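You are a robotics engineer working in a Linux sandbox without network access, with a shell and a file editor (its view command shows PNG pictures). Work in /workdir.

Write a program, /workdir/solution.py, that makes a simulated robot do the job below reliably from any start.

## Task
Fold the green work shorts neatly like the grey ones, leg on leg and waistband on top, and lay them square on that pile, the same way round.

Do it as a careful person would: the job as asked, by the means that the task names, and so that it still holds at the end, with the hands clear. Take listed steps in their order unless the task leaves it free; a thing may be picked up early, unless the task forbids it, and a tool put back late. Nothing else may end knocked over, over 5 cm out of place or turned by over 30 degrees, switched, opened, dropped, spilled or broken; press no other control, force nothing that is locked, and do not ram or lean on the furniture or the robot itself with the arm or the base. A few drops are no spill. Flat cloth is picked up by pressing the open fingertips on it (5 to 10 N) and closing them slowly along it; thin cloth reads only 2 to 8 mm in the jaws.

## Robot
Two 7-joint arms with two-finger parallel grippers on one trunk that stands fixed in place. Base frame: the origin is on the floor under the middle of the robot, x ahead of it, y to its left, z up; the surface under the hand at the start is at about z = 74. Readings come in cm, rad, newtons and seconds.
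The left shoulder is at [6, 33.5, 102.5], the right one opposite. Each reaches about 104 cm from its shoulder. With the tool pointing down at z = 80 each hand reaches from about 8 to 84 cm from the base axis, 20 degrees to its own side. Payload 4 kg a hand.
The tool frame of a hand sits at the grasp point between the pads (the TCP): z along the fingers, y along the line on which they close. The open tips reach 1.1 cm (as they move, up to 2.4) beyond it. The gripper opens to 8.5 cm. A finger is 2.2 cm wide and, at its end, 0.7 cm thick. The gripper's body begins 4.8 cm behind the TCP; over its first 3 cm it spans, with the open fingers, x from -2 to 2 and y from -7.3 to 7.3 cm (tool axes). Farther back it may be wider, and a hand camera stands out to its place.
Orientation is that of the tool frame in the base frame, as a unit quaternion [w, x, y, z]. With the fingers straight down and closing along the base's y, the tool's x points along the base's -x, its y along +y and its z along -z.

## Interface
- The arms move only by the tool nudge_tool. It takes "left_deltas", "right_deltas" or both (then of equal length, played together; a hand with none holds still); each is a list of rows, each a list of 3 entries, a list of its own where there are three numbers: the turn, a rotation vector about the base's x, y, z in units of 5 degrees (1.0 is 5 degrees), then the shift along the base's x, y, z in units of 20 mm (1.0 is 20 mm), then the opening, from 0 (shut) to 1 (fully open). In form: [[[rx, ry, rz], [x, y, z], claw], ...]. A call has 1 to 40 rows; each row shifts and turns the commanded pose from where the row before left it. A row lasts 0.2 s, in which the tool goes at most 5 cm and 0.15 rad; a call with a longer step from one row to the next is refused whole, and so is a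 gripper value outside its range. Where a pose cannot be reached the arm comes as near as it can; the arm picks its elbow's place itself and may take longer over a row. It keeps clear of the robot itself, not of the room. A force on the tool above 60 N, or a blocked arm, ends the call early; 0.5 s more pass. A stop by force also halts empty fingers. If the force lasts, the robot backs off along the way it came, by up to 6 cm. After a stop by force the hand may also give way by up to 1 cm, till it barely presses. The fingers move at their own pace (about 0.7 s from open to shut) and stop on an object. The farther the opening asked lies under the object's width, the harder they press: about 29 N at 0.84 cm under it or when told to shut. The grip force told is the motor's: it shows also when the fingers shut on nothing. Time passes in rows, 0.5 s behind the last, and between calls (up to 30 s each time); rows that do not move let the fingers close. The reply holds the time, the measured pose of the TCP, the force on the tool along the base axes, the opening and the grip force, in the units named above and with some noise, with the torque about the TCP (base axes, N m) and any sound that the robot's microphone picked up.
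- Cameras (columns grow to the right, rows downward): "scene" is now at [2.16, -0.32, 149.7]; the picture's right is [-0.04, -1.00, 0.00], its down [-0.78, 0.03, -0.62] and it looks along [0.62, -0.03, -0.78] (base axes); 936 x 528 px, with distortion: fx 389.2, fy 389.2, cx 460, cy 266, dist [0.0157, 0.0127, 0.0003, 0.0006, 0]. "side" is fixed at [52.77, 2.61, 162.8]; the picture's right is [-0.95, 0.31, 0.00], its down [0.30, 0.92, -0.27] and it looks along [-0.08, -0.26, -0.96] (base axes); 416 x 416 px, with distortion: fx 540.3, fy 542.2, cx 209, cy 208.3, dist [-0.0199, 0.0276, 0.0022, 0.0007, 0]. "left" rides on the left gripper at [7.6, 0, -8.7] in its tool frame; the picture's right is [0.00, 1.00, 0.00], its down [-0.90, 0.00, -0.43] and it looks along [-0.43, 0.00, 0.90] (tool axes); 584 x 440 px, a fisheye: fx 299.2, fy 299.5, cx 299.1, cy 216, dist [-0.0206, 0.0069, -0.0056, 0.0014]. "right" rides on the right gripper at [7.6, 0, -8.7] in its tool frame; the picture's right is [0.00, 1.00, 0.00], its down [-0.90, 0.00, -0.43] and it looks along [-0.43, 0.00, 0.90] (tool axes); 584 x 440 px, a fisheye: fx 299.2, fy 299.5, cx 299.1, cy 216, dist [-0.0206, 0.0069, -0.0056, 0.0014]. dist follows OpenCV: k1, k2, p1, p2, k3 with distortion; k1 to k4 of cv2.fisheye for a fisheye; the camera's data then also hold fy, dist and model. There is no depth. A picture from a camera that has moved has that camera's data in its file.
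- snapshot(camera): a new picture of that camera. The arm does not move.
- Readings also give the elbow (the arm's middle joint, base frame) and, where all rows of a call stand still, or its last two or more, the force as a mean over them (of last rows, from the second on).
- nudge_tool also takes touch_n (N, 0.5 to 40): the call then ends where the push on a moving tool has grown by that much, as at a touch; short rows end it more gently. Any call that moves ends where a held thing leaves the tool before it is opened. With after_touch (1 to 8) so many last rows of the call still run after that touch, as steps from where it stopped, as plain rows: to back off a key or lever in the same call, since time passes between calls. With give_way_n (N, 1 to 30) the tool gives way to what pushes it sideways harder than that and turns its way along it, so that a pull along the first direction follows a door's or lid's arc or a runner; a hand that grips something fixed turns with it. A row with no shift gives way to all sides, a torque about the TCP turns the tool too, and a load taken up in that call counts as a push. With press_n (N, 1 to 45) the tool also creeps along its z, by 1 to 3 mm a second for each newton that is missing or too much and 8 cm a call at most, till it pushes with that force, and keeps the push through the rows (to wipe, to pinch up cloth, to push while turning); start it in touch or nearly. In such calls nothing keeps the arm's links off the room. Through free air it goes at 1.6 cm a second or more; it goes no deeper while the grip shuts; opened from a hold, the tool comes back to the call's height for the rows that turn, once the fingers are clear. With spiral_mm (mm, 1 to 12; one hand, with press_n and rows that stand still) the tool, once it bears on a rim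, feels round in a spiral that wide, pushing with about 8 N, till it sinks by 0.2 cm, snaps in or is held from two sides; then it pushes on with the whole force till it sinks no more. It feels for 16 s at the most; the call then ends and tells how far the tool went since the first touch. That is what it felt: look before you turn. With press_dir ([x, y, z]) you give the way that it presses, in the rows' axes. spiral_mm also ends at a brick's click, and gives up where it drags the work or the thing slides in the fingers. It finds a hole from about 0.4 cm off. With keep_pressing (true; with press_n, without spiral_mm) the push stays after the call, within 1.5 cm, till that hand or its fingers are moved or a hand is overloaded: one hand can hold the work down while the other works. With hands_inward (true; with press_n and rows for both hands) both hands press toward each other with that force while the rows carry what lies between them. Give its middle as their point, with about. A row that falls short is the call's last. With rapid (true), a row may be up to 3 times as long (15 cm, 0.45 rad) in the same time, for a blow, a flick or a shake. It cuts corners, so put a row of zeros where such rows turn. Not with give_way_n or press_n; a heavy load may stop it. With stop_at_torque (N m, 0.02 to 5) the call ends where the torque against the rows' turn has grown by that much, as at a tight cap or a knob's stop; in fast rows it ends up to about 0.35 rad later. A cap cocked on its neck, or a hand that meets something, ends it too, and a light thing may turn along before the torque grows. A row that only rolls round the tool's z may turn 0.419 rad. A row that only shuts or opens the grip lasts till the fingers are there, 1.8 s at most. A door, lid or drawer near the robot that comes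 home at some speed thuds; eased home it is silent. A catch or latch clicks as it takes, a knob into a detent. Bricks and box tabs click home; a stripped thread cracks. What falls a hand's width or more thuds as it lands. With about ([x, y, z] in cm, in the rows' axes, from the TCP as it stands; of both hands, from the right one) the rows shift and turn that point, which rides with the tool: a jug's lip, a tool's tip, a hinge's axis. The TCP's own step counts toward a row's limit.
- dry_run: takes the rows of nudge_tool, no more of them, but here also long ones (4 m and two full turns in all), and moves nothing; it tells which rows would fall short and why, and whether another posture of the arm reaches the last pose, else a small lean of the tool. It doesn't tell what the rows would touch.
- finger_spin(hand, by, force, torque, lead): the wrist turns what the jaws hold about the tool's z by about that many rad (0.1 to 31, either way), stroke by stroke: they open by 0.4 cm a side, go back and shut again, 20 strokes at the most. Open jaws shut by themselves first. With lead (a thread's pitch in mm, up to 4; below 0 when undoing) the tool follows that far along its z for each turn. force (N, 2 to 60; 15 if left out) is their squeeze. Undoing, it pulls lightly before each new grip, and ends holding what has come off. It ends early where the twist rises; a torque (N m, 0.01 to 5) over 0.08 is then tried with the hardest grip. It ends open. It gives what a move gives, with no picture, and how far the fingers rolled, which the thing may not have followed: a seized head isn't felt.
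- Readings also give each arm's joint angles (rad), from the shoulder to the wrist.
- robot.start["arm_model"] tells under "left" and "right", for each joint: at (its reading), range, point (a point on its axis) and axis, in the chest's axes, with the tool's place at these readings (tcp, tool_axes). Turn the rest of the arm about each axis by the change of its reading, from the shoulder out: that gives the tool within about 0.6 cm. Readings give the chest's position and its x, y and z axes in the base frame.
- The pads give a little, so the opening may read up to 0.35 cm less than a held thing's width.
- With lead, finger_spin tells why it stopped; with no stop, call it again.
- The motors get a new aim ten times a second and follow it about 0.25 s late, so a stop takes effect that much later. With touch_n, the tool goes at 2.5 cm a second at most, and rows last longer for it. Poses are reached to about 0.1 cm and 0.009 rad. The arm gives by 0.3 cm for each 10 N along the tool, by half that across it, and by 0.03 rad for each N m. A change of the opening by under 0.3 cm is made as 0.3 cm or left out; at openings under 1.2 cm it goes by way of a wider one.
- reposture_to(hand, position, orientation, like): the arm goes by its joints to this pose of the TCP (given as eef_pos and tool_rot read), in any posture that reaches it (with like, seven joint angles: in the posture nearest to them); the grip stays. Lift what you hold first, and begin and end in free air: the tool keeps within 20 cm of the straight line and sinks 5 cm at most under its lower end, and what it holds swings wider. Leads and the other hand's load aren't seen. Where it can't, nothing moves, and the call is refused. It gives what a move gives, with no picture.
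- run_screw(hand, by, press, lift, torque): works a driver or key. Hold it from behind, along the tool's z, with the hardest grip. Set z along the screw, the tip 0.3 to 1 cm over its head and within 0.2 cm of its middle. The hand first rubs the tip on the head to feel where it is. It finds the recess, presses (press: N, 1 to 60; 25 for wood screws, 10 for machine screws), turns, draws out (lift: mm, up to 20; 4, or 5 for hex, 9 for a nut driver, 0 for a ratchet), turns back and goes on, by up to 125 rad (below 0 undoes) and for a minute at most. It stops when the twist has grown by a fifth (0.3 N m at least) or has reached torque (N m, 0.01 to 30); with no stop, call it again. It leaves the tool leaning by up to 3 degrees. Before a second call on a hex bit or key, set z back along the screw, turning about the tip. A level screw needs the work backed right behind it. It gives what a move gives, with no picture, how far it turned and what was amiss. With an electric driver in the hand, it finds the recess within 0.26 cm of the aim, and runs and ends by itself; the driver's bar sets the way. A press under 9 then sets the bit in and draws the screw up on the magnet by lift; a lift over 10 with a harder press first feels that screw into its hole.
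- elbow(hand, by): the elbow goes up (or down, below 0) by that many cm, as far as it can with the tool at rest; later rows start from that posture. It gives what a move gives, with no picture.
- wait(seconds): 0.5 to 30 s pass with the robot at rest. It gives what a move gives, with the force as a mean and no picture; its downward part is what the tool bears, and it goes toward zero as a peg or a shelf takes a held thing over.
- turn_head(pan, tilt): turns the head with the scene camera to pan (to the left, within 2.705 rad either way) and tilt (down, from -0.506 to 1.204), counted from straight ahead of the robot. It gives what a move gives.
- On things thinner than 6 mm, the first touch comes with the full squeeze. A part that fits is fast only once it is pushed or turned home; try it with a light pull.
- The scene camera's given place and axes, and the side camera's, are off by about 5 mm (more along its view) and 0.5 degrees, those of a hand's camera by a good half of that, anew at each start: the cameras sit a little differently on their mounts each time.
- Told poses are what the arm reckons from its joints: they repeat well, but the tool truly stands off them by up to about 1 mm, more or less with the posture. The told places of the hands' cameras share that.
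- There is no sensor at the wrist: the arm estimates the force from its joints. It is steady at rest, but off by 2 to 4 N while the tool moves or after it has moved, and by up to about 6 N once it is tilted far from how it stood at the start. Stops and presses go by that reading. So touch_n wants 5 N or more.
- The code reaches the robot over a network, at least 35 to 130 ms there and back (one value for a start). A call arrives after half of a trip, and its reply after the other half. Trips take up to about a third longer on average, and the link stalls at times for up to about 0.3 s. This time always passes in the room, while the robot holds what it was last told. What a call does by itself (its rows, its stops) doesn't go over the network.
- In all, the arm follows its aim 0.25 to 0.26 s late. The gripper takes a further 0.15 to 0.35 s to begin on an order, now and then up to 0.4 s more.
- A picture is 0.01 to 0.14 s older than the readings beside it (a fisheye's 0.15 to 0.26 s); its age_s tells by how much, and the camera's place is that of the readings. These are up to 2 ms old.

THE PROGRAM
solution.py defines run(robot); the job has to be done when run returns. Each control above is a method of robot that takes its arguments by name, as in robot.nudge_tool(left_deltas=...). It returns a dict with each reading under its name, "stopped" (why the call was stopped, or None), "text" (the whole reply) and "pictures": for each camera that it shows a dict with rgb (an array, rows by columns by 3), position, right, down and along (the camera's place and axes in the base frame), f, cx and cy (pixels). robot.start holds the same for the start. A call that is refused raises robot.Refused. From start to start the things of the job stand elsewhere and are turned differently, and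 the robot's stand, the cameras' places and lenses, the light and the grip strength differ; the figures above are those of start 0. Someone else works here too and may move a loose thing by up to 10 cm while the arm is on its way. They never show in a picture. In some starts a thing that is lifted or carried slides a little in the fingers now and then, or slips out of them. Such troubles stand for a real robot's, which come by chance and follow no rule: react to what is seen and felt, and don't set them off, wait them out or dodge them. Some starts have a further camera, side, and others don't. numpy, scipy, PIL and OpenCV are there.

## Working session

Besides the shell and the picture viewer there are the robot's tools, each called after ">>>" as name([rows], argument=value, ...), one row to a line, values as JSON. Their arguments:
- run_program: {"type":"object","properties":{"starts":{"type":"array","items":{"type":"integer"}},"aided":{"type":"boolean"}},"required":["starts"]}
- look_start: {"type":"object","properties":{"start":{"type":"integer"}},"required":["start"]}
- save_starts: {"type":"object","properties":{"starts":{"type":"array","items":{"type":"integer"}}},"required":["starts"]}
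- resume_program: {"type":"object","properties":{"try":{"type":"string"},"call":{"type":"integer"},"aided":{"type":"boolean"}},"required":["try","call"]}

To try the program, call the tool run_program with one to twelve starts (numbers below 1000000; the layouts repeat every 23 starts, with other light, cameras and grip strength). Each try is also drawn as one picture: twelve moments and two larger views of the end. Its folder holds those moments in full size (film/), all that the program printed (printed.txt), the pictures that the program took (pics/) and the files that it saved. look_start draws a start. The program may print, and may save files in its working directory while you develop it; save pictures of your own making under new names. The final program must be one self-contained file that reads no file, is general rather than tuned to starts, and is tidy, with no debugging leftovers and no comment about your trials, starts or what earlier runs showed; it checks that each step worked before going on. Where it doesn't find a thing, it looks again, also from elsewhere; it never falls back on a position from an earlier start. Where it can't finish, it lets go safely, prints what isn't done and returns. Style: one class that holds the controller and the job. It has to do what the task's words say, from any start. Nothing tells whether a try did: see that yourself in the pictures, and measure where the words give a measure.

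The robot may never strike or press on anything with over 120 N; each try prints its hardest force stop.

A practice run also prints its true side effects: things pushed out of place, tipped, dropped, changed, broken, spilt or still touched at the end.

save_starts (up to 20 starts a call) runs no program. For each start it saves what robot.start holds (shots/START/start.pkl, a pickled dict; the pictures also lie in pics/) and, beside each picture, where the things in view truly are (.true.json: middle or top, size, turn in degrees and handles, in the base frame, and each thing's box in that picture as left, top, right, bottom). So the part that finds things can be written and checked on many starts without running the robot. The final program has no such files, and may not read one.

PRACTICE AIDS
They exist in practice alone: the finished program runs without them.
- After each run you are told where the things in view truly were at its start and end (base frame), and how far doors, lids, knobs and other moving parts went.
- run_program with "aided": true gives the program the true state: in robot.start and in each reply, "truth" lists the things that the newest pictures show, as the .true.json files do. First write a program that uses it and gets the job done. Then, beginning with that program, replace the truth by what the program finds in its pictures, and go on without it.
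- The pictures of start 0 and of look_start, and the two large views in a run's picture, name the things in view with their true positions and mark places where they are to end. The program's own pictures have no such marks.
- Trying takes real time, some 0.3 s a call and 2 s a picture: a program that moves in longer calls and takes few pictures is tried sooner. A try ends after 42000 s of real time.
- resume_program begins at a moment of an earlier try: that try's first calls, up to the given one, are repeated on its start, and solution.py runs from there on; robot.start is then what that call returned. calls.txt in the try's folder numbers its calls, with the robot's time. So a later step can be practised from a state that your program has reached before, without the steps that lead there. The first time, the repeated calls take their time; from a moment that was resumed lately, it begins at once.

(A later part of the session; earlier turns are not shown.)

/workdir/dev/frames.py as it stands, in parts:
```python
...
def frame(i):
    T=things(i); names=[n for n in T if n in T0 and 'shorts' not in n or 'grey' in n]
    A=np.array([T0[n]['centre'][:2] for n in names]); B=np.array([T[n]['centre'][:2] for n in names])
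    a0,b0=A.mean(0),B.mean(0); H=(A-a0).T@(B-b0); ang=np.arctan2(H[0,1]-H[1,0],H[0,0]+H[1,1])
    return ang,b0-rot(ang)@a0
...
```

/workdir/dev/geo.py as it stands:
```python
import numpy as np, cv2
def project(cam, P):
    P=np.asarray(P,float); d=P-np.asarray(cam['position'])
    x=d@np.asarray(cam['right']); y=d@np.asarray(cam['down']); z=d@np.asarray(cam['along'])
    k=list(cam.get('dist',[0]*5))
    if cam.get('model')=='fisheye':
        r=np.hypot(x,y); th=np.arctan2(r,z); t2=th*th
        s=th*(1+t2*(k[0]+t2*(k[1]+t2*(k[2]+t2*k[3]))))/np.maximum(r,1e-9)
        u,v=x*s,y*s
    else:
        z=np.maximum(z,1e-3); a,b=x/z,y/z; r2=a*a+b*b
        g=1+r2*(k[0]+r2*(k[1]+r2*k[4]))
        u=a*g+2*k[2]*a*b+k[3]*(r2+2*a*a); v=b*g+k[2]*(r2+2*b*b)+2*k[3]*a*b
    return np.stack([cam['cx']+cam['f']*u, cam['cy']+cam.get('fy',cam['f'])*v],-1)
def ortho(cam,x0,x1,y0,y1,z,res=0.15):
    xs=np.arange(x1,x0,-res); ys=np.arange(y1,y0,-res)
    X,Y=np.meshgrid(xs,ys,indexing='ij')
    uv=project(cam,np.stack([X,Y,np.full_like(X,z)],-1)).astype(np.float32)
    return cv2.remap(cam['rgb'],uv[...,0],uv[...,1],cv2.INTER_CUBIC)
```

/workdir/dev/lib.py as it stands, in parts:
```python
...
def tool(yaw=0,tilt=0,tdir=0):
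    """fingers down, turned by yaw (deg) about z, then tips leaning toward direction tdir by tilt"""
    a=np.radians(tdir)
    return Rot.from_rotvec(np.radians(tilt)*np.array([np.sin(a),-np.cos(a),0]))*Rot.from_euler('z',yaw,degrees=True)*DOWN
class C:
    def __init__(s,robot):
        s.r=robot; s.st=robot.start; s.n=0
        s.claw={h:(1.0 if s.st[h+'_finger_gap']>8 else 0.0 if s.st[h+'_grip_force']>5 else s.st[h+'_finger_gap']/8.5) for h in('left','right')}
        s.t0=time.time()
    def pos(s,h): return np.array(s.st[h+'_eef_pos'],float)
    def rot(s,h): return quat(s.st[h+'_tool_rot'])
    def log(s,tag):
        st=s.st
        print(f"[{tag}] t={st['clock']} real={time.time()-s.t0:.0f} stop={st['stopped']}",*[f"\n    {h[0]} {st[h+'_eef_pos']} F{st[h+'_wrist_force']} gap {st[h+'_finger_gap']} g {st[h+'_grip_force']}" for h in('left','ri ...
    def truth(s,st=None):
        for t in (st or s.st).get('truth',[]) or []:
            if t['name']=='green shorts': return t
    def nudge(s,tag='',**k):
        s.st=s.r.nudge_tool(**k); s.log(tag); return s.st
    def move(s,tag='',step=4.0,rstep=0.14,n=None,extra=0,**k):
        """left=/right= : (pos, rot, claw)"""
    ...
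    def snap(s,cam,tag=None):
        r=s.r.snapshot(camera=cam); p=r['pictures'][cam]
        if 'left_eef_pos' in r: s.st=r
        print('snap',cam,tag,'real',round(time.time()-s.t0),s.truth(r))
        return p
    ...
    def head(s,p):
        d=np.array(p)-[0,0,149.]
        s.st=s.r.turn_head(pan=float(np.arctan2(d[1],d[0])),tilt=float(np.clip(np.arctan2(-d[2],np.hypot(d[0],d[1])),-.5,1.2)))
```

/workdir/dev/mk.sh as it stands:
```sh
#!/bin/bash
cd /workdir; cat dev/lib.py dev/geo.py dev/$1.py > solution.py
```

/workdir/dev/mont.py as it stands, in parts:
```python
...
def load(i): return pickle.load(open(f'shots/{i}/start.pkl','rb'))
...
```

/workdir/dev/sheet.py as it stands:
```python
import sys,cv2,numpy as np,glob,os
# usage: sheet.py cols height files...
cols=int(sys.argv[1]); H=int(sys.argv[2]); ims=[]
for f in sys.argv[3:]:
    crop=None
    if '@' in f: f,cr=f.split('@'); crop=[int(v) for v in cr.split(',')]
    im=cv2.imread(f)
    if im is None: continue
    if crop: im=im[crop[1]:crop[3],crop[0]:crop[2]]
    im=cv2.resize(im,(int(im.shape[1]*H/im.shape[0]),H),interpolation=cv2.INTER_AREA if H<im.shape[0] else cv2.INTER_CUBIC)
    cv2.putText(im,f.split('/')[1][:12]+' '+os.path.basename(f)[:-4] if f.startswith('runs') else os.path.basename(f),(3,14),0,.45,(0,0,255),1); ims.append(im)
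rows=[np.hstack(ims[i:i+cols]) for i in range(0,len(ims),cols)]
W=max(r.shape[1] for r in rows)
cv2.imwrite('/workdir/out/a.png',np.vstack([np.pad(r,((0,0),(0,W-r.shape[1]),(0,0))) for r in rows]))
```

View /workdir/out/a.png

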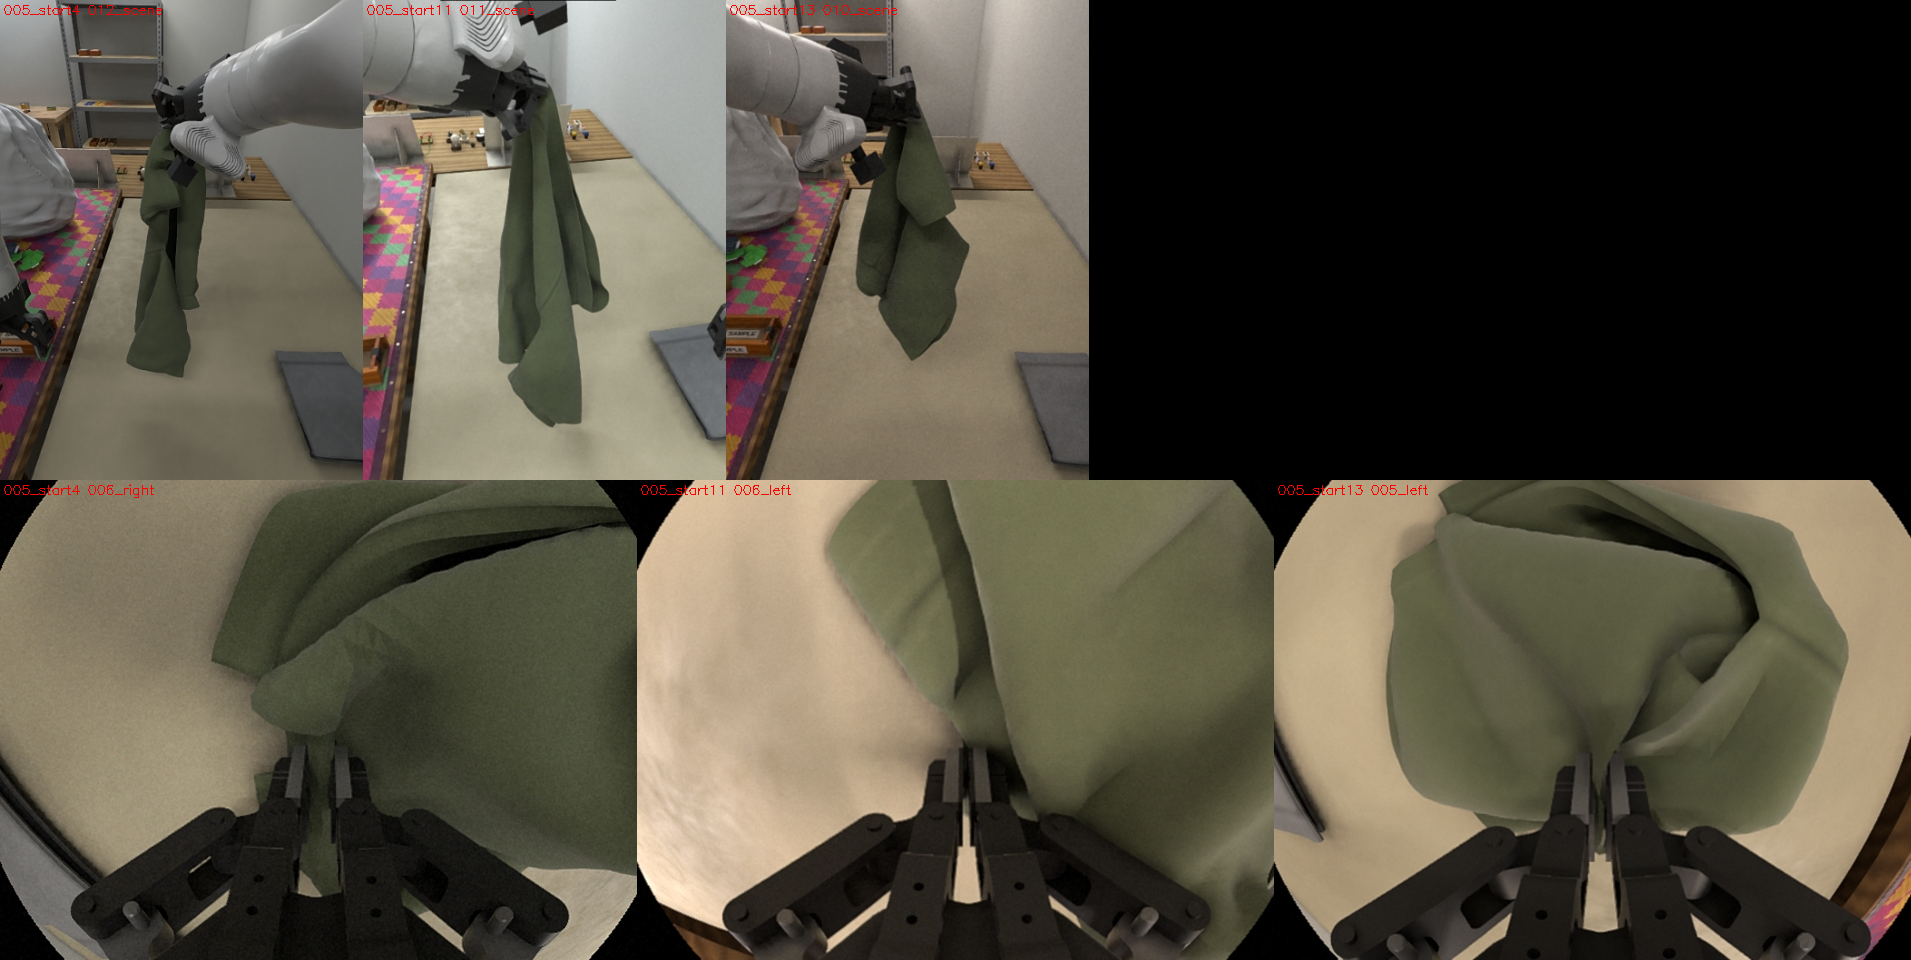

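```bash
cd /workdir; python3 - <<'E'
s=open('dev/lib.py').read()
s=s.replace("class C:","_LOG=open('log.txt','a')\ndef P(*a):\n    print(*a,file=_LOG,flush=True)\nclass C:")
i=s.index("    def log(s,tag)"); j=s.index("    def truth")
s=s[:i]+'''    def log(s,tag):
        st=s.st; w=[l for l in st['text'].split('\\n') if 'reach' in l or 'sound' in l or 'heard' in l or 'left the' in l]
        P(f"[{tag}] t={st['clock']} real={time.time()-s.t0:.0f}",*[f"| {h[0]} {st[h+'_eef_pos']} F{st[h+'_wrist_force']} gap {st[h+'_finger_gap']}" for h in('left','right')],(st['stopped'] or '')[:70],*w)
'''+s[j:]
s=s.replace("print('snap',cam,tag,'real',round(time.time()-s.t0),s.truth(r))","t=s.truth(r) or {}\n        P('snap',cam,tag,{k:v for k,v in t.items() if k not in('name','corners')})\n        s.n+=1\n        pickle.dump(dict(p,truth=t,st={k:v for k,v in r.items() if k not in('pictures',)}),open(f'p{s.n:02d}_{cam}.pkl','wb'))")
open('dev/lib.py','w').write(s)
E
cat > dev/e3.py <<'E'
def run(robot):
    c=C(robot)
    c.st=robot.wait(seconds=1.0)
    c.snap('scene'); t=c.truth(); oc=np.array(t['own_corners'])
    p=oc[2]; R=tool(0,60,65); a=R.apply([0,0,1])
    c.move('pre',right=(p-10*a+[0,0,1],R,1))
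    c.snap('right'); t=c.truth(); p=np.array(t['own_corners'])[2]
    c.move('in',right=(p+1.5*a+[0,0,1.0],R,1),step=3)
    c.move('shut',right=(None,None,0),n=1)
    c.snap('right')
    c.move('level',left=([38,22,128],tool(90,45,-20),0),right=([38,-10,128],tool(0,45,20),0),extra=3)
    c.snap('scene')
    c.move('wide',left=([38,24,128],None,0),right=([38,-12,128],None,0),extra=3)
    c.snap('scene'); c.snap('left')
E
dev/mk.sh e3; cat runs/005_start11/calls.txt | tail -2
```

```text
11 15.4 s snapshot
12 15.5 s snapshot
```

>>> resume_program(try="005_start11", call=12, aided=true)

```text
start 11: the program ran to its end; ended at 31 s after 12 calls; force stops 0; side effects: ws shorts is still touched; picture: runs/006_start11/film.png
truly, at the start (base frame, cm): green shorts middle [44.3, -2.2, 77.3], its own corners (two of the hem, then the upper outer ends) [[39.4, -1.7, 74.1], [41.4, -13.4, 74.1], [52.4, -13.4, 74.4], [53.1, 1.7, 74.3]], the middle of its top edge [47.3, -9.5, 74.1], 19% lying open; folded grey shorts middle [50.1, -50.3, 76.4], turned -83.0 degrees; folded grey shorts middle [48.4, -52.0, 74.8], turned -85.0 degrees; notched end middle [34.3, 38.5, 82.5], turned -84.0 degrees; sample box middle [52.6, 40.9, 82.6], turned -84.0 degrees; plain end middle [33.8, 43.3, 82.5], turned -84.0 degrees
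truly, at the end (base frame, cm): green shorts middle [40.4, 4.9, 105.6], its own corners (two of the hem, then the upper outer ends) [[39.6, 27.7, 80.3], [37.6, -13.0, 82.7], [37.0, -11.9, 128.0], [40.5, 23.3, 126.7]], the middle of its top edge [41.6, 5.2, 127.5], 13% lying open
```

```bash
cd /workdir; r=runs/006_start11; ls $r $r/pics | xargs; cat $r/log.txt | cut -c1-330; tail -3 $r/calls.txt; python3 dev/sheet.py 3 440 $(ls $r/pics/*.png | tail -6)
```

```text
runs/006_start11: calls.txt film film.png log.txt p01_scene.pkl p02_right.pkl p03_right.pkl p04_scene.pkl p05_scene.pkl p06_left.pkl pics printed.txt solution.py runs/006_start11/pics: 015_side.json 015_side.png 017_scene.json 017_scene.png 019_right.json 019_right.png 023_right.json 023_right.png 025_scene.json 025_scene.png 027_scene.json 027_scene.png 028_left.json 028_left.png
snap scene None {'centre': [46.7, -2.9, 108.5], 'top_z': 141.6, 'own_corners': [[53.9, 2.4, 95.2], [40.6, -7.5, 76.0], [43.7, -13.0, 107.8], [47.4, -3.7, 140.1]], 'lies_open': 0.12, 'neck': [48.2, -10.6, 121.5]}
[pre] t=19.4 real=22 | l [44.35, -2.32, 141.91] F[-1.8, -1.6, -4.7] gap 0.24 | r [39.72, -20.56, 113.81] F[1.6, -2.2, -0.6] gap 8.52 
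snap right None {'centre': [46.9, -3.3, 108.5], 'top_z': 141.6, 'own_corners': [[54.1, 1.9, 95.2], [41.6, -8.9, 76.1], [42.5, -11.7, 107.8], [47.4, -3.7, 140.1]], 'lies_open': 0.12, 'neck': [47.5, -10.5, 121.5]}
[in] t=21.1 real=32 | l [44.35, -2.31, 141.92] F[-2.0, -1.8, -4.4] gap 0.24 | r [42.93, -10.4, 108.09] F[-0.3, -0.7, -1.2] gap 8.52 
[shut] t=26.7 real=66 | l [44.35, -2.31, 141.9] F[-1.8, -1.9, -5.0] gap 0.24 | r [42.93, -10.43, 108.1] F[0.0, -0.5, -0.6] gap 0.32 
snap right None {'centre': [46.8, -3.1, 108.5], 'top_z': 141.6, 'own_corners': [[54.0, 2.2, 95.2], [41.3, -8.5, 76.0], [42.1, -10.7, 108.0], [47.4, -3.7, 140.1]], 'lies_open': 0.12, 'neck': [49.0, -11.0, 121.6]}
[level] t=29.6 real=85 | l [37.99, 22.02, 128.0] F[0.5, -0.7, -2.5] gap 0.24 | r [37.92, -9.91, 127.87] F[1.0, -0.1, -2.6] gap 0.32 
snap scene None {'centre': [40.8, 5.3, 105.2], 'top_z': 129.9, 'own_corners': [[39.6, 27.8, 80.3], [42.3, -11.9, 82.5], [37.1, -10.1, 127.7], [40.6, 21.8, 126.4]], 'lies_open': 0.15, 'neck': [43.3, 4.4, 124.0]}
[wide] t=31.1 real=94 | l [37.98, 23.54, 128.08] F[0.0, -10.4, -1.0] gap 0.24 | r [37.93, -11.67, 128.03] F[0.7, 8.4, -3.2] gap 0.32 
snap scene None {'centre': [40.6, 4.9, 105.6], 'top_z': 129.7, 'own_corners': [[39.6, 27.5, 80.3], [39.4, -13.8, 82.6], [37.0, -11.9, 128.0], [40.5, 23.3, 126.7]], 'lies_open': 0.13, 'neck': [41.5, 5.2, 127.6]}
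snap left None {'centre': [40.5, 4.9, 105.6], 'top_z': 129.7, 'own_corners': [[39.6, 27.6, 80.3], [38.0, -13.2, 82.7], [37.0, -11.9, 128.0], [40.5, 23.3, 126.7]], 'lies_open': 0.13, 'neck': [41.5, 5.3, 127.6]}
22 31.1 s nudge_tool
23 31.2 s snapshot
24 31.3 s snapshot
```

View /workdir/out/a.png

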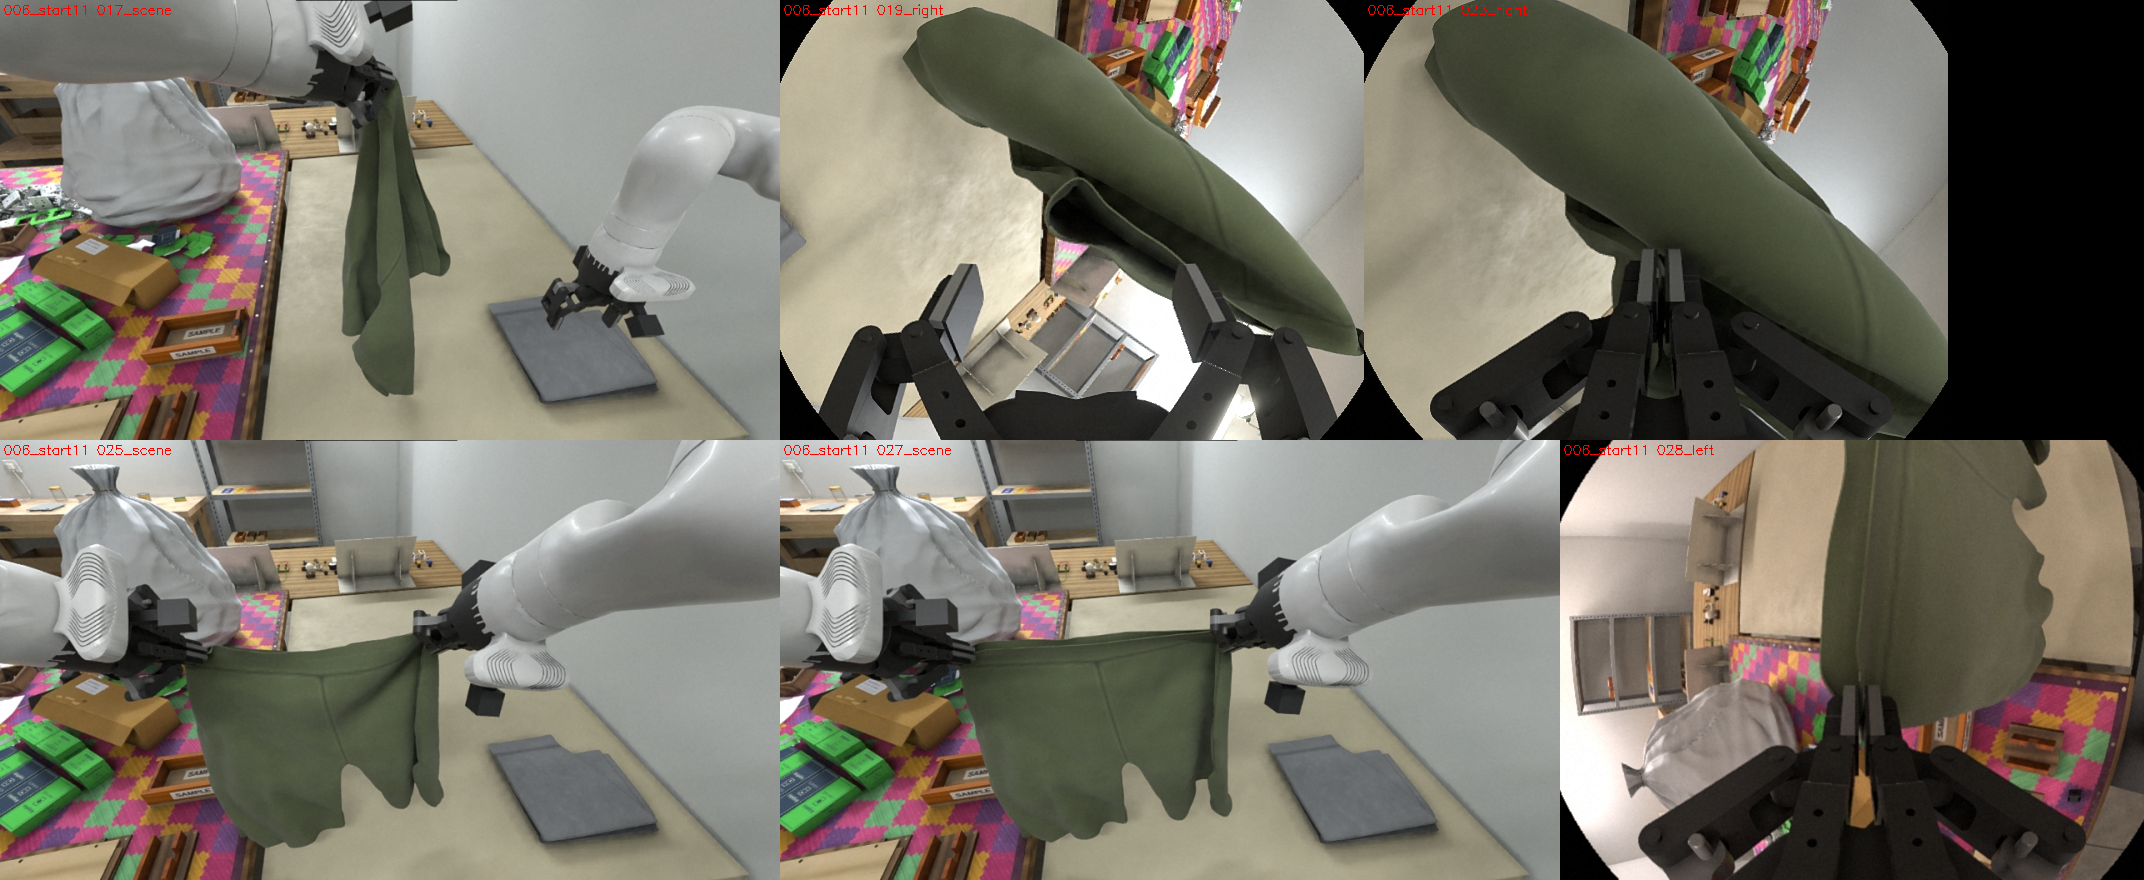

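```bash
cd /workdir; python3 - <<'E'
s=open('dev/lib.py').read()
s=s.replace("_LOG=open","""def frame(z,y):
    z=np.array(z,float); z/=np.linalg.norm(z); y=np.array(y,float); y-=z*(y@z); y/=np.linalg.norm(y)
    return Rot.from_matrix(np.column_stack([np.cross(y,z),y,z]))
_LOG=open""")
s+='''    def path(s,tag='',extra=0,step=4.0,rstep=0.13,**k):
        """left=/right= : list of (pos, rot, claw) waypoints, played together"""
        g={h:k.pop(h) for h in('left','right') if h in k}
        cur={h:(s.pos(h),s.rot(h),s.claw[h]) for h in g}; rows={h:[] for h in g}
        for i in range(len(next(iter(g.values())))):
            D={}
            for h in g:
                p0,R0,c0=cur[h]; p,R,c=g[h][i]
                p=p0 if p is None else np.array(p,float); R=R0 if R is None else R; c=c0 if c is None else c
                D[h]=(p-p0,(R*R0.inv()).as_rotvec(),c0,c); cur[h]=(p,R,c)
            n=max(1,int(np.ceil(max(max(np.linalg.norm(a)/step,np.linalg.norm(b)/rstep) for a,b,_,_ in D.values())-1e-6)))
            for h,(dp,dr,c0,c) in D.items():
                rows[h]+=[[list(np.degrees(dr)/5/n),list(dp/2/n),float(cc)] for cc in np.linspace(c0,c,n+1)[1:]]
        for h in g:
            s.claw[h]=cur[h][2]; rows[h]+=[[[0,0,0],[0,0,0],float(s.claw[h])]]*extra
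        N=len(rows[h])
        for i in range(0,N,40):
            s.nudge(tag,**{a+'_deltas':b[i:i+40] for a,b in rows.items()},**k)
            if s.st['stopped']: break
'''
open('dev/lib.py','w').write(s)
E
cat > dev/e4.py <<'E'
def run(robot):
    c=C(robot)
    P(c.rot('left').as_matrix().T.round(2),c.rot('right').as_matrix().T.round(2))
    L=frame([0.3,-.45,-.8],[-1,0,0]); R=frame([0.3,.45,-.8],[-1,0,0])
    y0=-3; w=17.2
    c.move('sq',left=([40,y0+w,126],L,0),right=([40,y0-w,126],R,0),extra=2)
    c.snap('scene')
    L2=frame([0.7,-.35,-.6],[-1,0,0]); R2=frame([0.7,.35,-.6],[-1,0,0])
    W=[(78,124),(76,118),(55,97),(40,84),(30,78.5)]
    c.path('lay',left=[([x,y0+w,z],L2,0) for x,z in W],right=[([x,y0-w,z],R2,0) for x,z in W])
    c.head([50,0,74]); c.snap('scene')
    c.move('open',n=1,left=(None,None,.5),right=(None,None,.5))
    c.path('away',left=[([26,y0+w+3,84],None,.5),([30,45,110],tool(60),1)],right=[([26,y0-w-3,84],None,.5),([45,-50,108],tool(0),1)])
    c.snap('scene'); c.snap('right'); c.snap('side')
E
dev/mk.sh e4
```

```text
(no output)
```

>>> resume_program(try="006_start11", call=24, aided=true)

```text
start 11: the program ran to its end; ended at 41 s after 10 calls; force stops 0; side effects: none; picture: runs/007_start11/film.png
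truly, at the start (base frame, cm): green shorts middle [44.3, -2.2, 77.3], its own corners (two of the hem, then the upper outer ends) [[39.4, -1.7, 74.1], [41.4, -13.4, 74.1], [52.4, -13.4, 74.4], [53.1, 1.7, 74.3]], the middle of its top edge [47.3, -9.5, 74.1], 19% lying open; folded grey shorts middle [50.1, -50.3, 76.4], turned -83.0 degrees; folded grey shorts middle [48.4, -52.0, 74.8], turned -85.0 degrees; notched end middle [34.3, 38.5, 82.5], turned -84.0 degrees; sample box middle [52.6, 40.9, 82.6], turned -84.0 degrees; plain end middle [33.8, 43.3, 82.5], turned -84.0 degrees
truly, at the end (base frame, cm): green shorts middle [41.3, -10.3, 76.7], its own corners (two of the hem, then the upper outer ends) [[41.4, 13.1, 74.6], [37.6, -18.7, 74.1], [51.6, -11.0, 75.8], [48.3, 1.8, 75.7]], the middle of its top edge [44.9, -13.1, 76.2], 22% lying open; notched end middle [34.3, 38.5, 82.5], turned -84.0 degrees; plain end middle [33.8, 43.3, 82.5], turned -84.0 degrees; sample box middle [52.6, 40.9, 82.6], turned -84.0 degrees; folded grey shorts middle [50.1, -50.3, 76.4], turned -83.0 degrees; folded grey shorts middle [48.4, -52.0, 74.8], turned -85.0 degrees
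```

```bash
cd /workdir; r=$(ls -d runs/* | tail -1); cat $r/log.txt | cut -c1-330; tail -1 $r/calls.txt; python3 dev/sheet.py 2 440 $(ls $r/pics/*.png | tail -5 | head -4)
```

```text
[[-0.1  -0.96  0.26]
 [-0.74 -0.1  -0.67]
 [ 0.67 -0.26 -0.7 ]] [[-0.74  0.09 -0.66]
 [-0.1   0.97  0.24]
 [ 0.66  0.25 -0.71]]
[sq] t=34.4 real=15 | l [40.07, 14.65, 125.99] F[-1.3, -0.3, -0.8] gap 0.24 | r [40.03, -20.32, 126.13] F[0.8, -0.4, -2.4] gap 0.28  right hand out of reach, approached as far as the arm can: row 11 (row 11: joint 6, 7 at its end (1 is at the shoulder); short by 0.4 cm and 0.052 rad)
snap scene None {'centre': [41.0, -3.1, 102.5], 'top_z': 127.6, 'own_corners': [[41.0, 19.7, 77.1], [37.6, -19.2, 80.3], [39.9, -21.1, 126.3], [41.7, 13.8, 123.6]], 'lies_open': 0.15, 'neck': [44.1, -4.4, 120.6]}
[lay] t=35.3 real=22 | l [43.9, 14.7, 125.75] F[-0.7, 0.0, -1.4] gap 0.24 | r [40.75, -20.16, 126.0] F[0.9, 0.9, -3.2] gap 0.28  right hand out of reach, approached as far as the arm can: row 1 (row 1: joint 6, 7 at its end (1 is at the shoulder); short by 3.0 cm and 0.035 rad)
snap scene None {'centre': [43.6, -3.3, 102.3], 'top_z': 127.4, 'own_corners': [[46.8, 19.1, 76.8], [38.9, -20.4, 80.2], [40.6, -21.0, 126.1], [45.6, 13.8, 123.4]], 'lies_open': 0.15, 'neck': [46.5, -4.6, 120.5]}
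[open] t=38.1 real=36 | l [43.83, 14.64, 125.66] F[-1.4, 0.6, 0.0] gap 4.24 | r [40.79, -20.18, 125.96] F[1.1, 0.6, -1.5] gap 4.28 
[away] t=41.1 real=43 | l [31.42, 16.34, 96.85] F[-1.3, -0.9, -0.1] gap 4.24 | r [30.46, -22.29, 96.51] F[0.9, 0.3, -1.0] gap 4.28  left hand out of reach, approached as far as the arm can: row 9 (row 9: joint 4 at its end (1 is at the shoulder); short by 2.6 cm and 0.0 rad) right hand out of reach, approached as far as the arm 
snap scene None {'centre': [41.3, -10.3, 76.7], 'top_z': 83.9, 'own_corners': [[41.4, 13.1, 74.6], [37.6, -18.7, 74.1], [51.6, -11.0, 75.8], [48.3, 1.8, 75.7]], 'lies_open': 0.22, 'neck': [44.9, -13.1, 76.2]}
snap right None {'centre': [41.3, -10.3, 76.7], 'top_z': 83.9, 'own_corners': [[41.4, 13.1, 74.6], [37.6, -18.7, 74.1], [51.6, -11.0, 75.8], [48.3, 1.8, 75.7]], 'lies_open': 0.22, 'neck': [44.9, -13.1, 76.2]}
snap side None {'centre': [41.3, -10.3, 76.7], 'top_z': 83.9, 'own_corners': [[41.4, 13.1, 74.6], [37.6, -18.7, 74.1], [51.6, -11.0, 75.8], [48.3, 1.8, 75.7]], 'lies_open': 0.22, 'neck': [44.9, -13.1, 76.2]}
34 41.4 s snapshot
```

View /workdir/out/a.png

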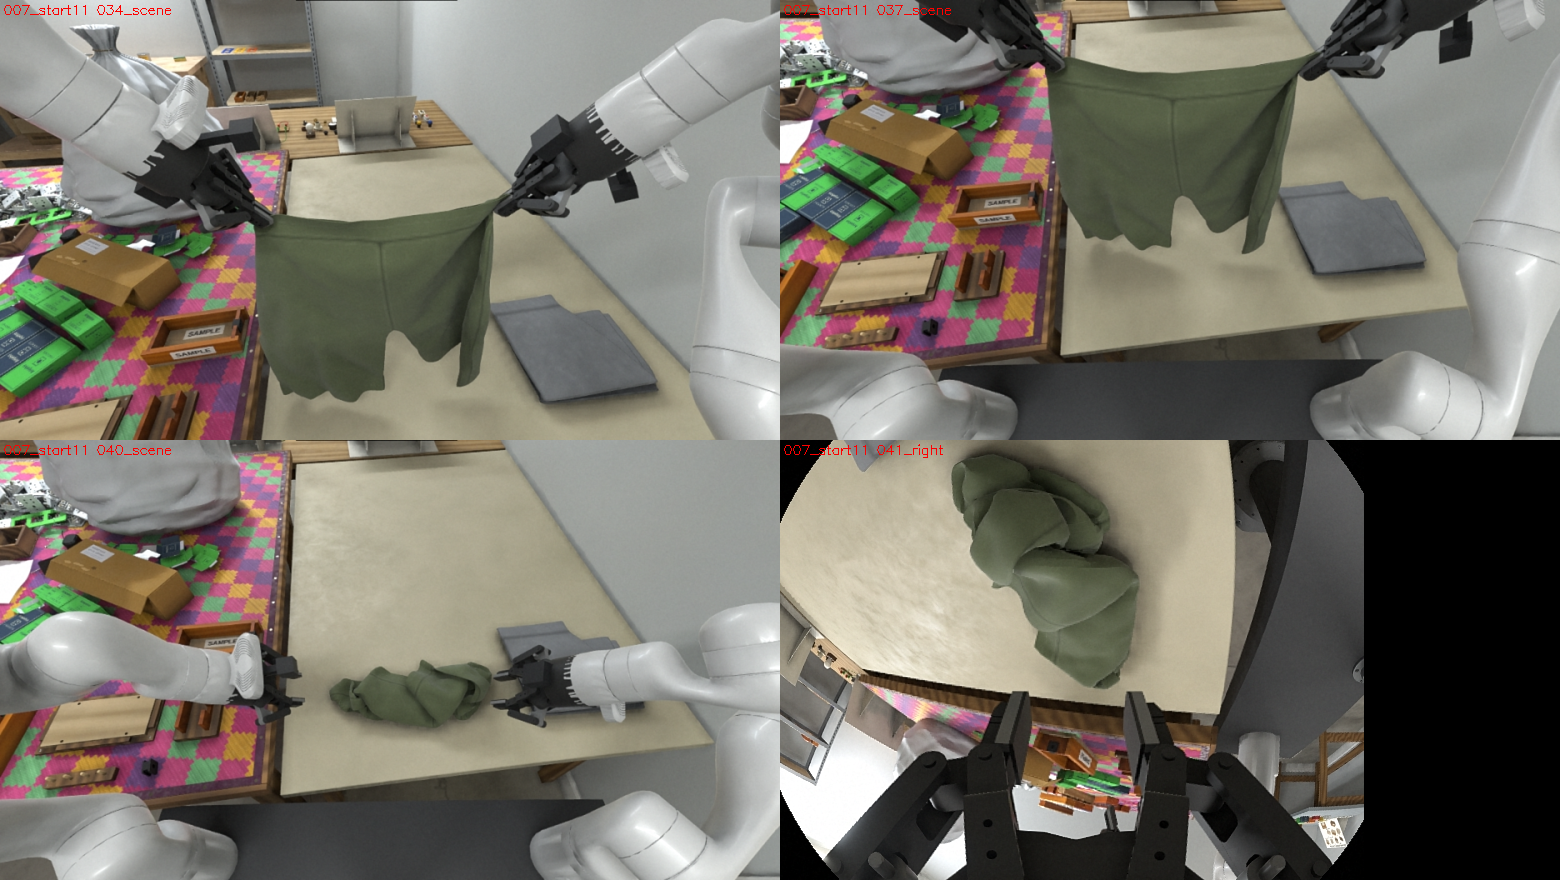

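```bash
cd /workdir; cat > dev/e5.py <<'E'
def run(robot):
    c=C(robot); D=[]
    def rec(tag):
        D.append((tag,{k:v for k,v in c.st.items() if k not in('pictures',)}))
    def go(tag,n,**k):
        st={h:(c.pos(h),c.rot(h)) for h in k}
        for i in range(1,n+1):
            c.move(tag,**{h:(st[h][0]+(np.array(p)-st[h][0])*i/n,Rot.from_rotvec((R*st[h][1].inv()).as_rotvec()*i/n)*st[h][1],None) for h,(p,R) in k.items()}); rec(tag)
    rec('start')
    go('a',2,left=([45,20,105],tool(90)),right=([50,-45,105],tool(-90)))
    go('b',2,left=([45,20,105],tool(180)),right=([58,-50,105],tool(180,20,0)))
    c.snap('right'); c.snap('left')
    go('c',2,right=([56,-50,92],tool(180,20,0)))
    c.snap('right')
    go('d',4,left=([45,5,140],tool(180,75,-30)),right=([70,-30,100],tool(180,40,0)))
    go('e',4,left=([75,10,120],tool(180,70,0)),right=([70,-25,120],tool(180,70,0)))
    go('f',4,left=([35,10,92],tool(180,0,0)),right=([35,-25,92],tool(180,0,0)))
    go('g',3,left=([65,12,80],tool(180,0,0)),right=([70,-22,80],tool(180,0,0)))
    for op in (1,.7,.45,.2,0):
        c.move('op',n=1,right=(None,None,op))
        c.move('t',n=4,touch_n=5,right=([70,-22,74.5],None,None)); P(op,c.st['text'][:0])
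        c.nudge('p',right_deltas=[[[0,0,0],[0,0,0],op]]*6,press_n=6)
        c.move('u',right=([70,-22,78],None,None))
    P(c.st['text'])
    P(robot.dry_run(right_deltas=[[[0,0,0],[10,0,0],0]])['text'])
    P(robot.dry_run(right_deltas=[[[0,0,0],[0,0,5],0]]))
    c.st=robot.elbow(hand='right',by=15); c.log('elbow'); P(c.st['text']); rec('elbow')
    go('h',3,right=([45,-50,90],tool(180,0,0)))
    go('i',3,right=([50,-10,125],tool(180,60,30)),left=([45,40,110],tool(180)))
    pickle.dump((robot.start['arm_model'],D),open('kin.pkl','wb'))
E
dev/mk.sh e5
```

```text
(no output)
```

>>> run_program(starts=[11], aided=true)

```text
start 11: the program ran to its end; ended at 72 s after 53 calls; force stops 0; side effects: none; picture: runs/008_start11/film.png
truly, at the start (base frame, cm): green shorts middle [44.3, -2.2, 77.3], its own corners (two of the hem, then the upper outer ends) [[39.4, -1.7, 74.1], [41.4, -13.4, 74.1], [52.4, -13.4, 74.4], [53.1, 1.7, 74.3]], the middle of its top edge [47.3, -9.5, 74.1], 19% lying open; folded grey shorts middle [50.1, -50.3, 76.4], turned -83.0 degrees; folded grey shorts middle [48.4, -52.0, 74.8], turned -85.0 degrees; notched end middle [34.3, 38.5, 82.5], turned -84.0 degrees; sample box middle [52.6, 40.9, 82.6], turned -84.0 degrees; plain end middle [33.8, 43.3, 82.5], turned -84.0 degrees
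truly, at the end (base frame, cm): green shorts middle [44.3, -2.2, 77.3], its own corners (two of the hem, then the upper outer ends) [[39.4, -1.7, 74.1], [41.4, -13.4, 74.1], [52.4, -13.4, 74.4], [53.1, 1.7, 74.3]], the middle of its top edge [47.3, -9.5, 74.1], 19% lying open; sample box middle [52.6, 40.9, 82.6], turned -84.0 degrees; notched end middle [34.3, 38.5, 82.5], turned -84.0 degrees; plain end middle [33.8, 43.3, 82.5], turned -84.0 degrees; plywood back middle [33.3, 61.4, 81.1], turned -84.0 degrees; three-socket carton middle [56.2, 67.7, 82.9], turned -122.0 degrees; four-switch carton middle [48.5, 72.8, 81.5], turned 60.0 degrees
```

```bash
cd /workdir; r=$(ls -d runs/* | tail -1); grep -vE '^\[[a-i]\]|^snap|^left_|^chest' $r/log.txt | sed 's/| l [^|]*|/|/' | cut -c1-260; grep -E '^\[[a-i]\].*reach' $r/log.txt; python3 - <<E
import pickle,numpy as np
m,D=pickle.load(open('$r/kin.pkl','rb'))
for h,sg in(('left',1),('right',-1)):
  for t,s in D:
    from scipy.spatial.transform import Rotation as R
    q=s[h+'_tool_rot']; z=R.from_quat([*q[1:],q[0]]).apply([0,0,1]); W=np.array(s[h+'_eef_pos'])-30.95*z; S=np.array([6,33.5*sg,102.5]); u=(W-S)/np.linalg.norm(W-S)
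    up=np.array([0,0,1])-u*u[2]; up/=np.linalg.norm(up); e=np.array(s[h+'_elbow'])-S
    print(h[0],t,np.round(s[h+'_eef_pos']),np.round(s[h+'_joint angles'],2),'sw',round(np.degrees(np.arctan2(e@np.cross(up,u)*sg,e@up))))
E
```

```text
[op] t=33.0 real=27 | r [69.96, -21.97, 80.01] F[0.2, -0.1, -0.5] gap 8.52 
[t] t=36.0 real=29 | r [70.0, -22.06, 75.1] F[0.3, -0.1, 0.0] gap 8.52 stopped in row 4 (right hand): the force on the tool changed by as muc
1 
[p] t=37.8 real=31 | r [70.02, -22.03, 75.09] F[-2.3, -0.5, 5.6] gap 8.52 
[u] t=38.5 real=31 | r [69.94, -22.05, 77.53] F[0.2, 0.3, -1.4] gap 8.52 
[op] t=39.9 real=32 | r [70.0, -22.04, 77.6] F[-0.2, -0.1, -1.5] gap 5.92 
[t] t=41.6 real=33 | r [69.95, -22.01, 75.91] F[0.0, -0.4, 0.1] gap 5.92 stopped in row 4 (right hand): the force on the tool changed by as muc
0.7 
[p] t=43.4 real=35 | r [69.97, -22.0, 75.9] F[-2.8, -0.7, 5.7] gap 5.96 
[u] t=44.2 real=36 | r [70.03, -22.01, 77.54] F[0.3, -0.7, -1.7] gap 5.92 
[op] t=45.4 real=36 | r [70.05, -22.0, 77.56] F[0.3, -0.5, -0.7] gap 3.84 
[t] t=46.9 real=38 | r [69.97, -22.01, 76.26] F[0.3, -0.7, 2.1] gap 3.84 stopped in row 3 (right hand): the force on the tool changed by as muc
0.45 
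[p] t=48.6 real=39 | r [69.99, -22.01, 76.26] F[-1.2, -0.8, 5.9] gap 3.84 
[u] t=49.5 real=40 | r [69.95, -22.0, 77.72] F[-0.3, 0.1, -1.6] gap 3.8 
[op] t=50.8 real=41 | r [69.97, -22.0, 77.74] F[-0.2, 0.1, -1.2] gap 1.72 
[t] t=52.3 real=42 | r [69.98, -22.01, 76.43] F[-0.7, -0.1, 1.3] gap 1.72 stopped in row 3 (right hand): the force on the tool changed by as muc
0.2 
[p] t=54.1 real=43 | r [70.0, -22.0, 76.43] F[-2.7, -0.5, 6.7] gap 1.72 
[u] t=54.9 real=44 | r [70.02, -22.03, 77.58] F[1.4, -0.6, -1.0] gap 1.72 
[op] t=56.1 real=45 | r [70.03, -22.03, 77.59] F[1.5, -0.6, -0.6] gap 0.0 
[t] t=57.6 real=46 | r [69.97, -22.02, 76.41] F[0.3, -1.0, -0.4] gap 0.0 stopped in row 3 (right hand): the force on the tool changed by as muc
0 
[p] t=59.5 real=48 | r [69.99, -22.02, 76.41] F[-2.4, -1.6, 6.2] gap 0.0 
[u] t=60.2 real=49 | r [69.98, -21.93, 77.42] F[-1.0, -1.8, -1.8] gap 0.0 
clock: 60.2
right_eef_pos: [69.98, -21.93, 77.42]
right_tool_rot: [0.0, 1.0, 0.003, -0.001]
right_wrist_force: [-1.0, -1.8, -1.8]
right_moment: [0.34, 0.08, 0.09]
right_finger_gap: 0.0
right_grip_force: 32.3
right_joint angles: [0.307, 1.084, 0.346, 0.977, -0.337, 1.133, 0.016]
right_elbow: [41.7, -22.31, 121.99]
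right joints allow a turn about the tool's z of: [3.316, -3.491]
head pan, tilt: [0.086, 1.028]
right hand would fall short: row 1 (row 1: joint 4 at its end (1 is at the shoulder); short by 11.5 cm and 0.0 rad; no clear posture reaches the last pose from here)
{'stopped': None, 'text': 'every row is in reach', 'every row is in reach': '', 'truth': [{'name': 'green shorts', 'centre': [44.3, -2.2, 77.3], 'corners': [[57.2, -6.6, 75.0], [46.7, 10.5, 74.2], [32.1, -6.6, 74.3], [46.2, -15.6, 74.8]], 'top_z': 86.1, 'own_c
[elbow] t=61.7 real=50 | r [70.01, -21.93, 77.46] F[0.2, -0.4, -1.1] gap 0.0  right hand out of reach, approached as far as the arm can: row 1
clock: 61.7
right_eef_pos: [70.01, -21.93, 77.46]
right_tool_rot: [0.0, 1.0, 0.002, -0.001]
right_wrist_force: [0.2, -0.4, -1.1]
right_moment: [0.04, 0.24, 0.06]
right_finger_gap: 0.0
right_grip_force: 32.3
right_joint angles: [0.246, 1.073, 0.194, 0.972, -0.19, 1.115, -0.061]
right_elbow: [42.1, -24.5, 122.39]
right hand out of reach, approached as far as the arm can: row 1
head pan, tilt: [0.086, 1.03]
l start [ 44.  13. 111.] [ 0.1   0.34 -0.57  1.3   0.18  1.55  2.49] sw 14
l a [ 45.  16. 108.] [ 0.11  0.29 -0.41  1.43  0.12  1.44  1.84] sw 9
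l a [ 45.  20. 105.] [ 0.12  0.26 -0.26  1.55  0.07  1.34  1.18] sw 5
l b [ 45.  20. 105.] [ 0.22  0.26 -0.14  1.55  0.04  1.34  0.43] sw 3
l b [ 45.  20. 105.] [ 0.3   0.26 -0.01  1.55  0.    1.34 -0.32] sw 1
l c [ 45.  20. 105.] [ 0.3   0.26 -0.01  1.55  0.    1.34 -0.32] sw 1
l c [ 45.  20. 105.] [ 0.3   0.26 -0.02  1.55  0.    1.34 -0.32] sw 1
l d [ 45.  16. 114.] [ 0.32  0.03 -0.04  1.59 -0.05  1.2  -0.36] sw 0
l d [ 45.  13. 122.] [ 0.34 -0.14 -0.08  1.62 -0.08  1.01 -0.4 ] sw -1
l d [ 45.   9. 131.] [ 0.34 -0.26 -0.16  1.66 -0.06  0.76 -0.5 ] sw -6
l d [ 45.   5. 140.] [ 0.26 -0.32 -0.3   1.68  0.    0.46 -0.62] sw -15
l e [ 52.   6. 135.] [ 0.03 -0.18 -0.49  1.71  0.23  0.34 -0.73] sw -10
l e [ 60.   7. 130.] [-0.22  0.04 -0.84  1.67  1.    0.41 -1.33] sw 2
l e [ 67.   9. 125.] [ 0.07  0.24 -0.61  1.62  1.46  0.55 -1.62] sw 11
l e [ 75.  10. 120.] [ 0.18  0.46 -0.52  1.49  1.62  0.7  -1.64] sw 16
l f [ 65.  10. 113.] [ 0.1   0.36 -0.68  1.62  1.2   0.78 -1.37] sw 16
l f [ 55.  10. 106.] [ 0.03  0.34 -0.81  1.7   0.88  0.91 -1.22] sw 17
l f [45. 10. 99.] [-0.03  0.37 -0.91  1.8   0.63  0.98 -1.14] sw 20
l f [35. 10. 92.] [-0.03  0.47 -0.96  1.93  0.47  0.98 -1.14] sw 25
l g [45. 11. 88.] [-0.01  0.68 -0.83  1.73  0.58  1.   -1.03] sw 30
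l g [55. 11. 84.] [ 0.    0.89 -0.77  1.45  0.66  1.08 -0.91] sw 34
l g [65. 12. 80.] [ 0.04  1.1  -0.74  1.07  0.7   1.2  -0.73] sw 38
l elbow [65. 12. 80.] [ 0.04  1.1  -0.74  1.07  0.7   1.19 -0.73] sw 38
l h [65. 12. 80.] [ 0.04  1.1  -0.74  1.07  0.7   1.19 -0.73] sw 38
l h [65. 12. 80.] [ 0.04  1.1  -0.74  1.07  0.7   1.19 -0.73] sw 38
l h [65. 12. 80.] [ 0.04  1.1  -0.74  1.07  0.7   1.19 -0.73] sw 38
l i [58. 21. 90.] [-0.22  0.82 -0.83  1.38  0.61  1.21 -0.67] sw 35
l i [ 52.  31. 100.] [-0.54  0.56 -0.96  1.5   0.47  1.33 -0.47] sw 31
l i [ 45.  40. 110.] [-0.92  0.36 -1.08  1.44  0.32  1.53 -0.14] sw 25
r start [ 47. -28. 102.] [-0.71  0.7  -1.49  1.6   0.7   1.49  2.32] sw 52
r a [ 48. -36. 104.] [-0.85  0.6  -1.3   1.52  0.58  1.46  1.89] sw 42
r a [ 50. -45. 105.] [-0.89  0.56 -1.08  1.38  0.49  1.49  1.4 ] sw 35
r b [ 54. -47. 105.] [-0.93  0.52 -0.93  1.38  0.34  1.27  0.82] sw 29
r b [ 58. -50. 105.] [-0.86  0.44 -0.71  1.46  0.23  1.01  0.15] sw 20
r c [ 57. -50.  98.] [-0.87  0.48 -0.7   1.63  0.28  0.81  0.12] sw 20
r c [ 56. -50.  92.] [-0.83  0.53 -0.62  1.78  0.35  0.61  0.08] sw 19
r d [ 60. -45.  94.] [-0.7   0.49 -0.59  1.78  0.35  0.53 -0.05] sw 17
r d [ 63. -40.  96.] [-0.53  0.46 -0.52  1.78  0.39  0.45 -0.19] sw 15
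r d [ 67. -35.  98.] [-0.37  0.46 -0.45  1.74  0.48  0.41 -0.37] sw 13
r d [ 70. -30. 100.] [-0.15  0.46 -0.3   1.7   0.56  0.34 -0.55] sw 9
r e [ 70. -29. 105.] [-0.04  0.36 -0.19  1.76  0.62  0.24 -0.65] sw 5
r e [ 70. -27. 110.] [ 0.17  0.28  0.04  1.8   0.75  0.16 -0.83] sw 0
r e [ 70. -26. 115.] [ 0.57  0.23  0.49  1.83  0.9   0.03 -1.04] sw -7
r e [ 70. -25. 120.] [ 1.1   0.27  1.11  1.86  0.81 -0.1  -1.03] sw -18
r f [ 61. -25. 113.] [ 0.81  0.07  0.6   1.93  0.56  0.29 -0.7 ] sw -3
r f [ 52. -25. 106.] [ 0.77  0.02  0.52  1.99  0.26  0.56 -0.43] sw -1
r f [ 44. -25.  99.] [ 0.74  0.06  0.5   2.05  0.08  0.74 -0.3 ] sw -2
r f [ 35. -25.  92.] [ 0.68  0.16  0.48  2.16 -0.1   0.84 -0.14] sw -5
r g [ 47. -24.  88.] [ 0.54  0.48  0.46  1.87 -0.27  0.86  0.05] sw -12
r g [ 58. -23.  84.] [ 0.43  0.75  0.41  1.5  -0.34  0.96  0.08] sw -15
r g [ 70. -22.  80.] [ 0.32  1.06  0.38  0.96 -0.36  1.19  0.02] sw -18
r elbow [ 70. -22.  77.] [ 0.25  1.07  0.19  0.97 -0.19  1.12 -0.06] sw -8
r h [ 62. -31.  82.] [ 0.13  0.82  0.18  1.4  -0.16  0.94  0.1 ] sw -7
r h [ 53. -41.  86.] [-0.04  0.6   0.18  1.68 -0.14  0.88  0.28] sw -5
r h [ 45. -50.  90.] [-0.27  0.44  0.2   1.81 -0.11  0.9   0.52] sw -5
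r i [ 47. -37. 102.] [-0.21  0.11  0.08  1.91 -0.33  0.91  0.46] sw 0
r i [ 48. -23. 113.] [-0.08 -0.13 -0.06  1.94 -0.5   0.78  0.27] sw -1
r i [ 50. -10. 125.] [-0.03 -0.2  -0.35  1.86 -0.48  0.48 -0.04] sw -8
```

>>> save_starts(starts=[34,57,80,103,126,149,172,195,218,241,264])

```text
shots/34: start.pkl, pics/000_scene.true.json, pics/000_right.true.json, pics/000_left.true.json, pics/000_side.true.json
shots/57: start.pkl, pics/000_scene.true.json, pics/000_right.true.json, pics/000_left.true.json, pics/000_side.true.json
shots/80: start.pkl, pics/000_scene.true.json, pics/000_right.true.json, pics/000_left.true.json, pics/000_side.true.json
shots/103: start.pkl, pics/000_scene.true.json, pics/000_right.true.json, pics/000_left.true.json, pics/000_side.true.json
shots/126: start.pkl, pics/000_scene.true.json, pics/000_right.true.json, pics/000_left.true.json, pics/000_side.true.json
shots/149: start.pkl, pics/000_scene.true.json, pics/000_right.true.json, pics/000_left.true.json, pics/000_side.true.json
shots/172: start.pkl, pics/000_scene.true.json, pics/000_right.true.json, pics/000_left.true.json, pics/000_side.true.json
shots/195: start.pkl, pics/000_scene.true.json, pics/000_right.true.json, pics/000_left.true.json, pics/000_side.true.json
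shots/218: start.pkl, pics/000_scene.true.json, pics/000_right.true.json, pics/000_left.true.json, pics/000_side.true.json
shots/241: start.pkl, pics/000_scene.true.json, pics/000_right.true.json, pics/000_left.true.json, pics/000_side.true.json
shots/264: start.pkl, pics/000_scene.true.json, pics/000_right.true.json, pics/000_left.true.json, pics/000_side.true.json
```

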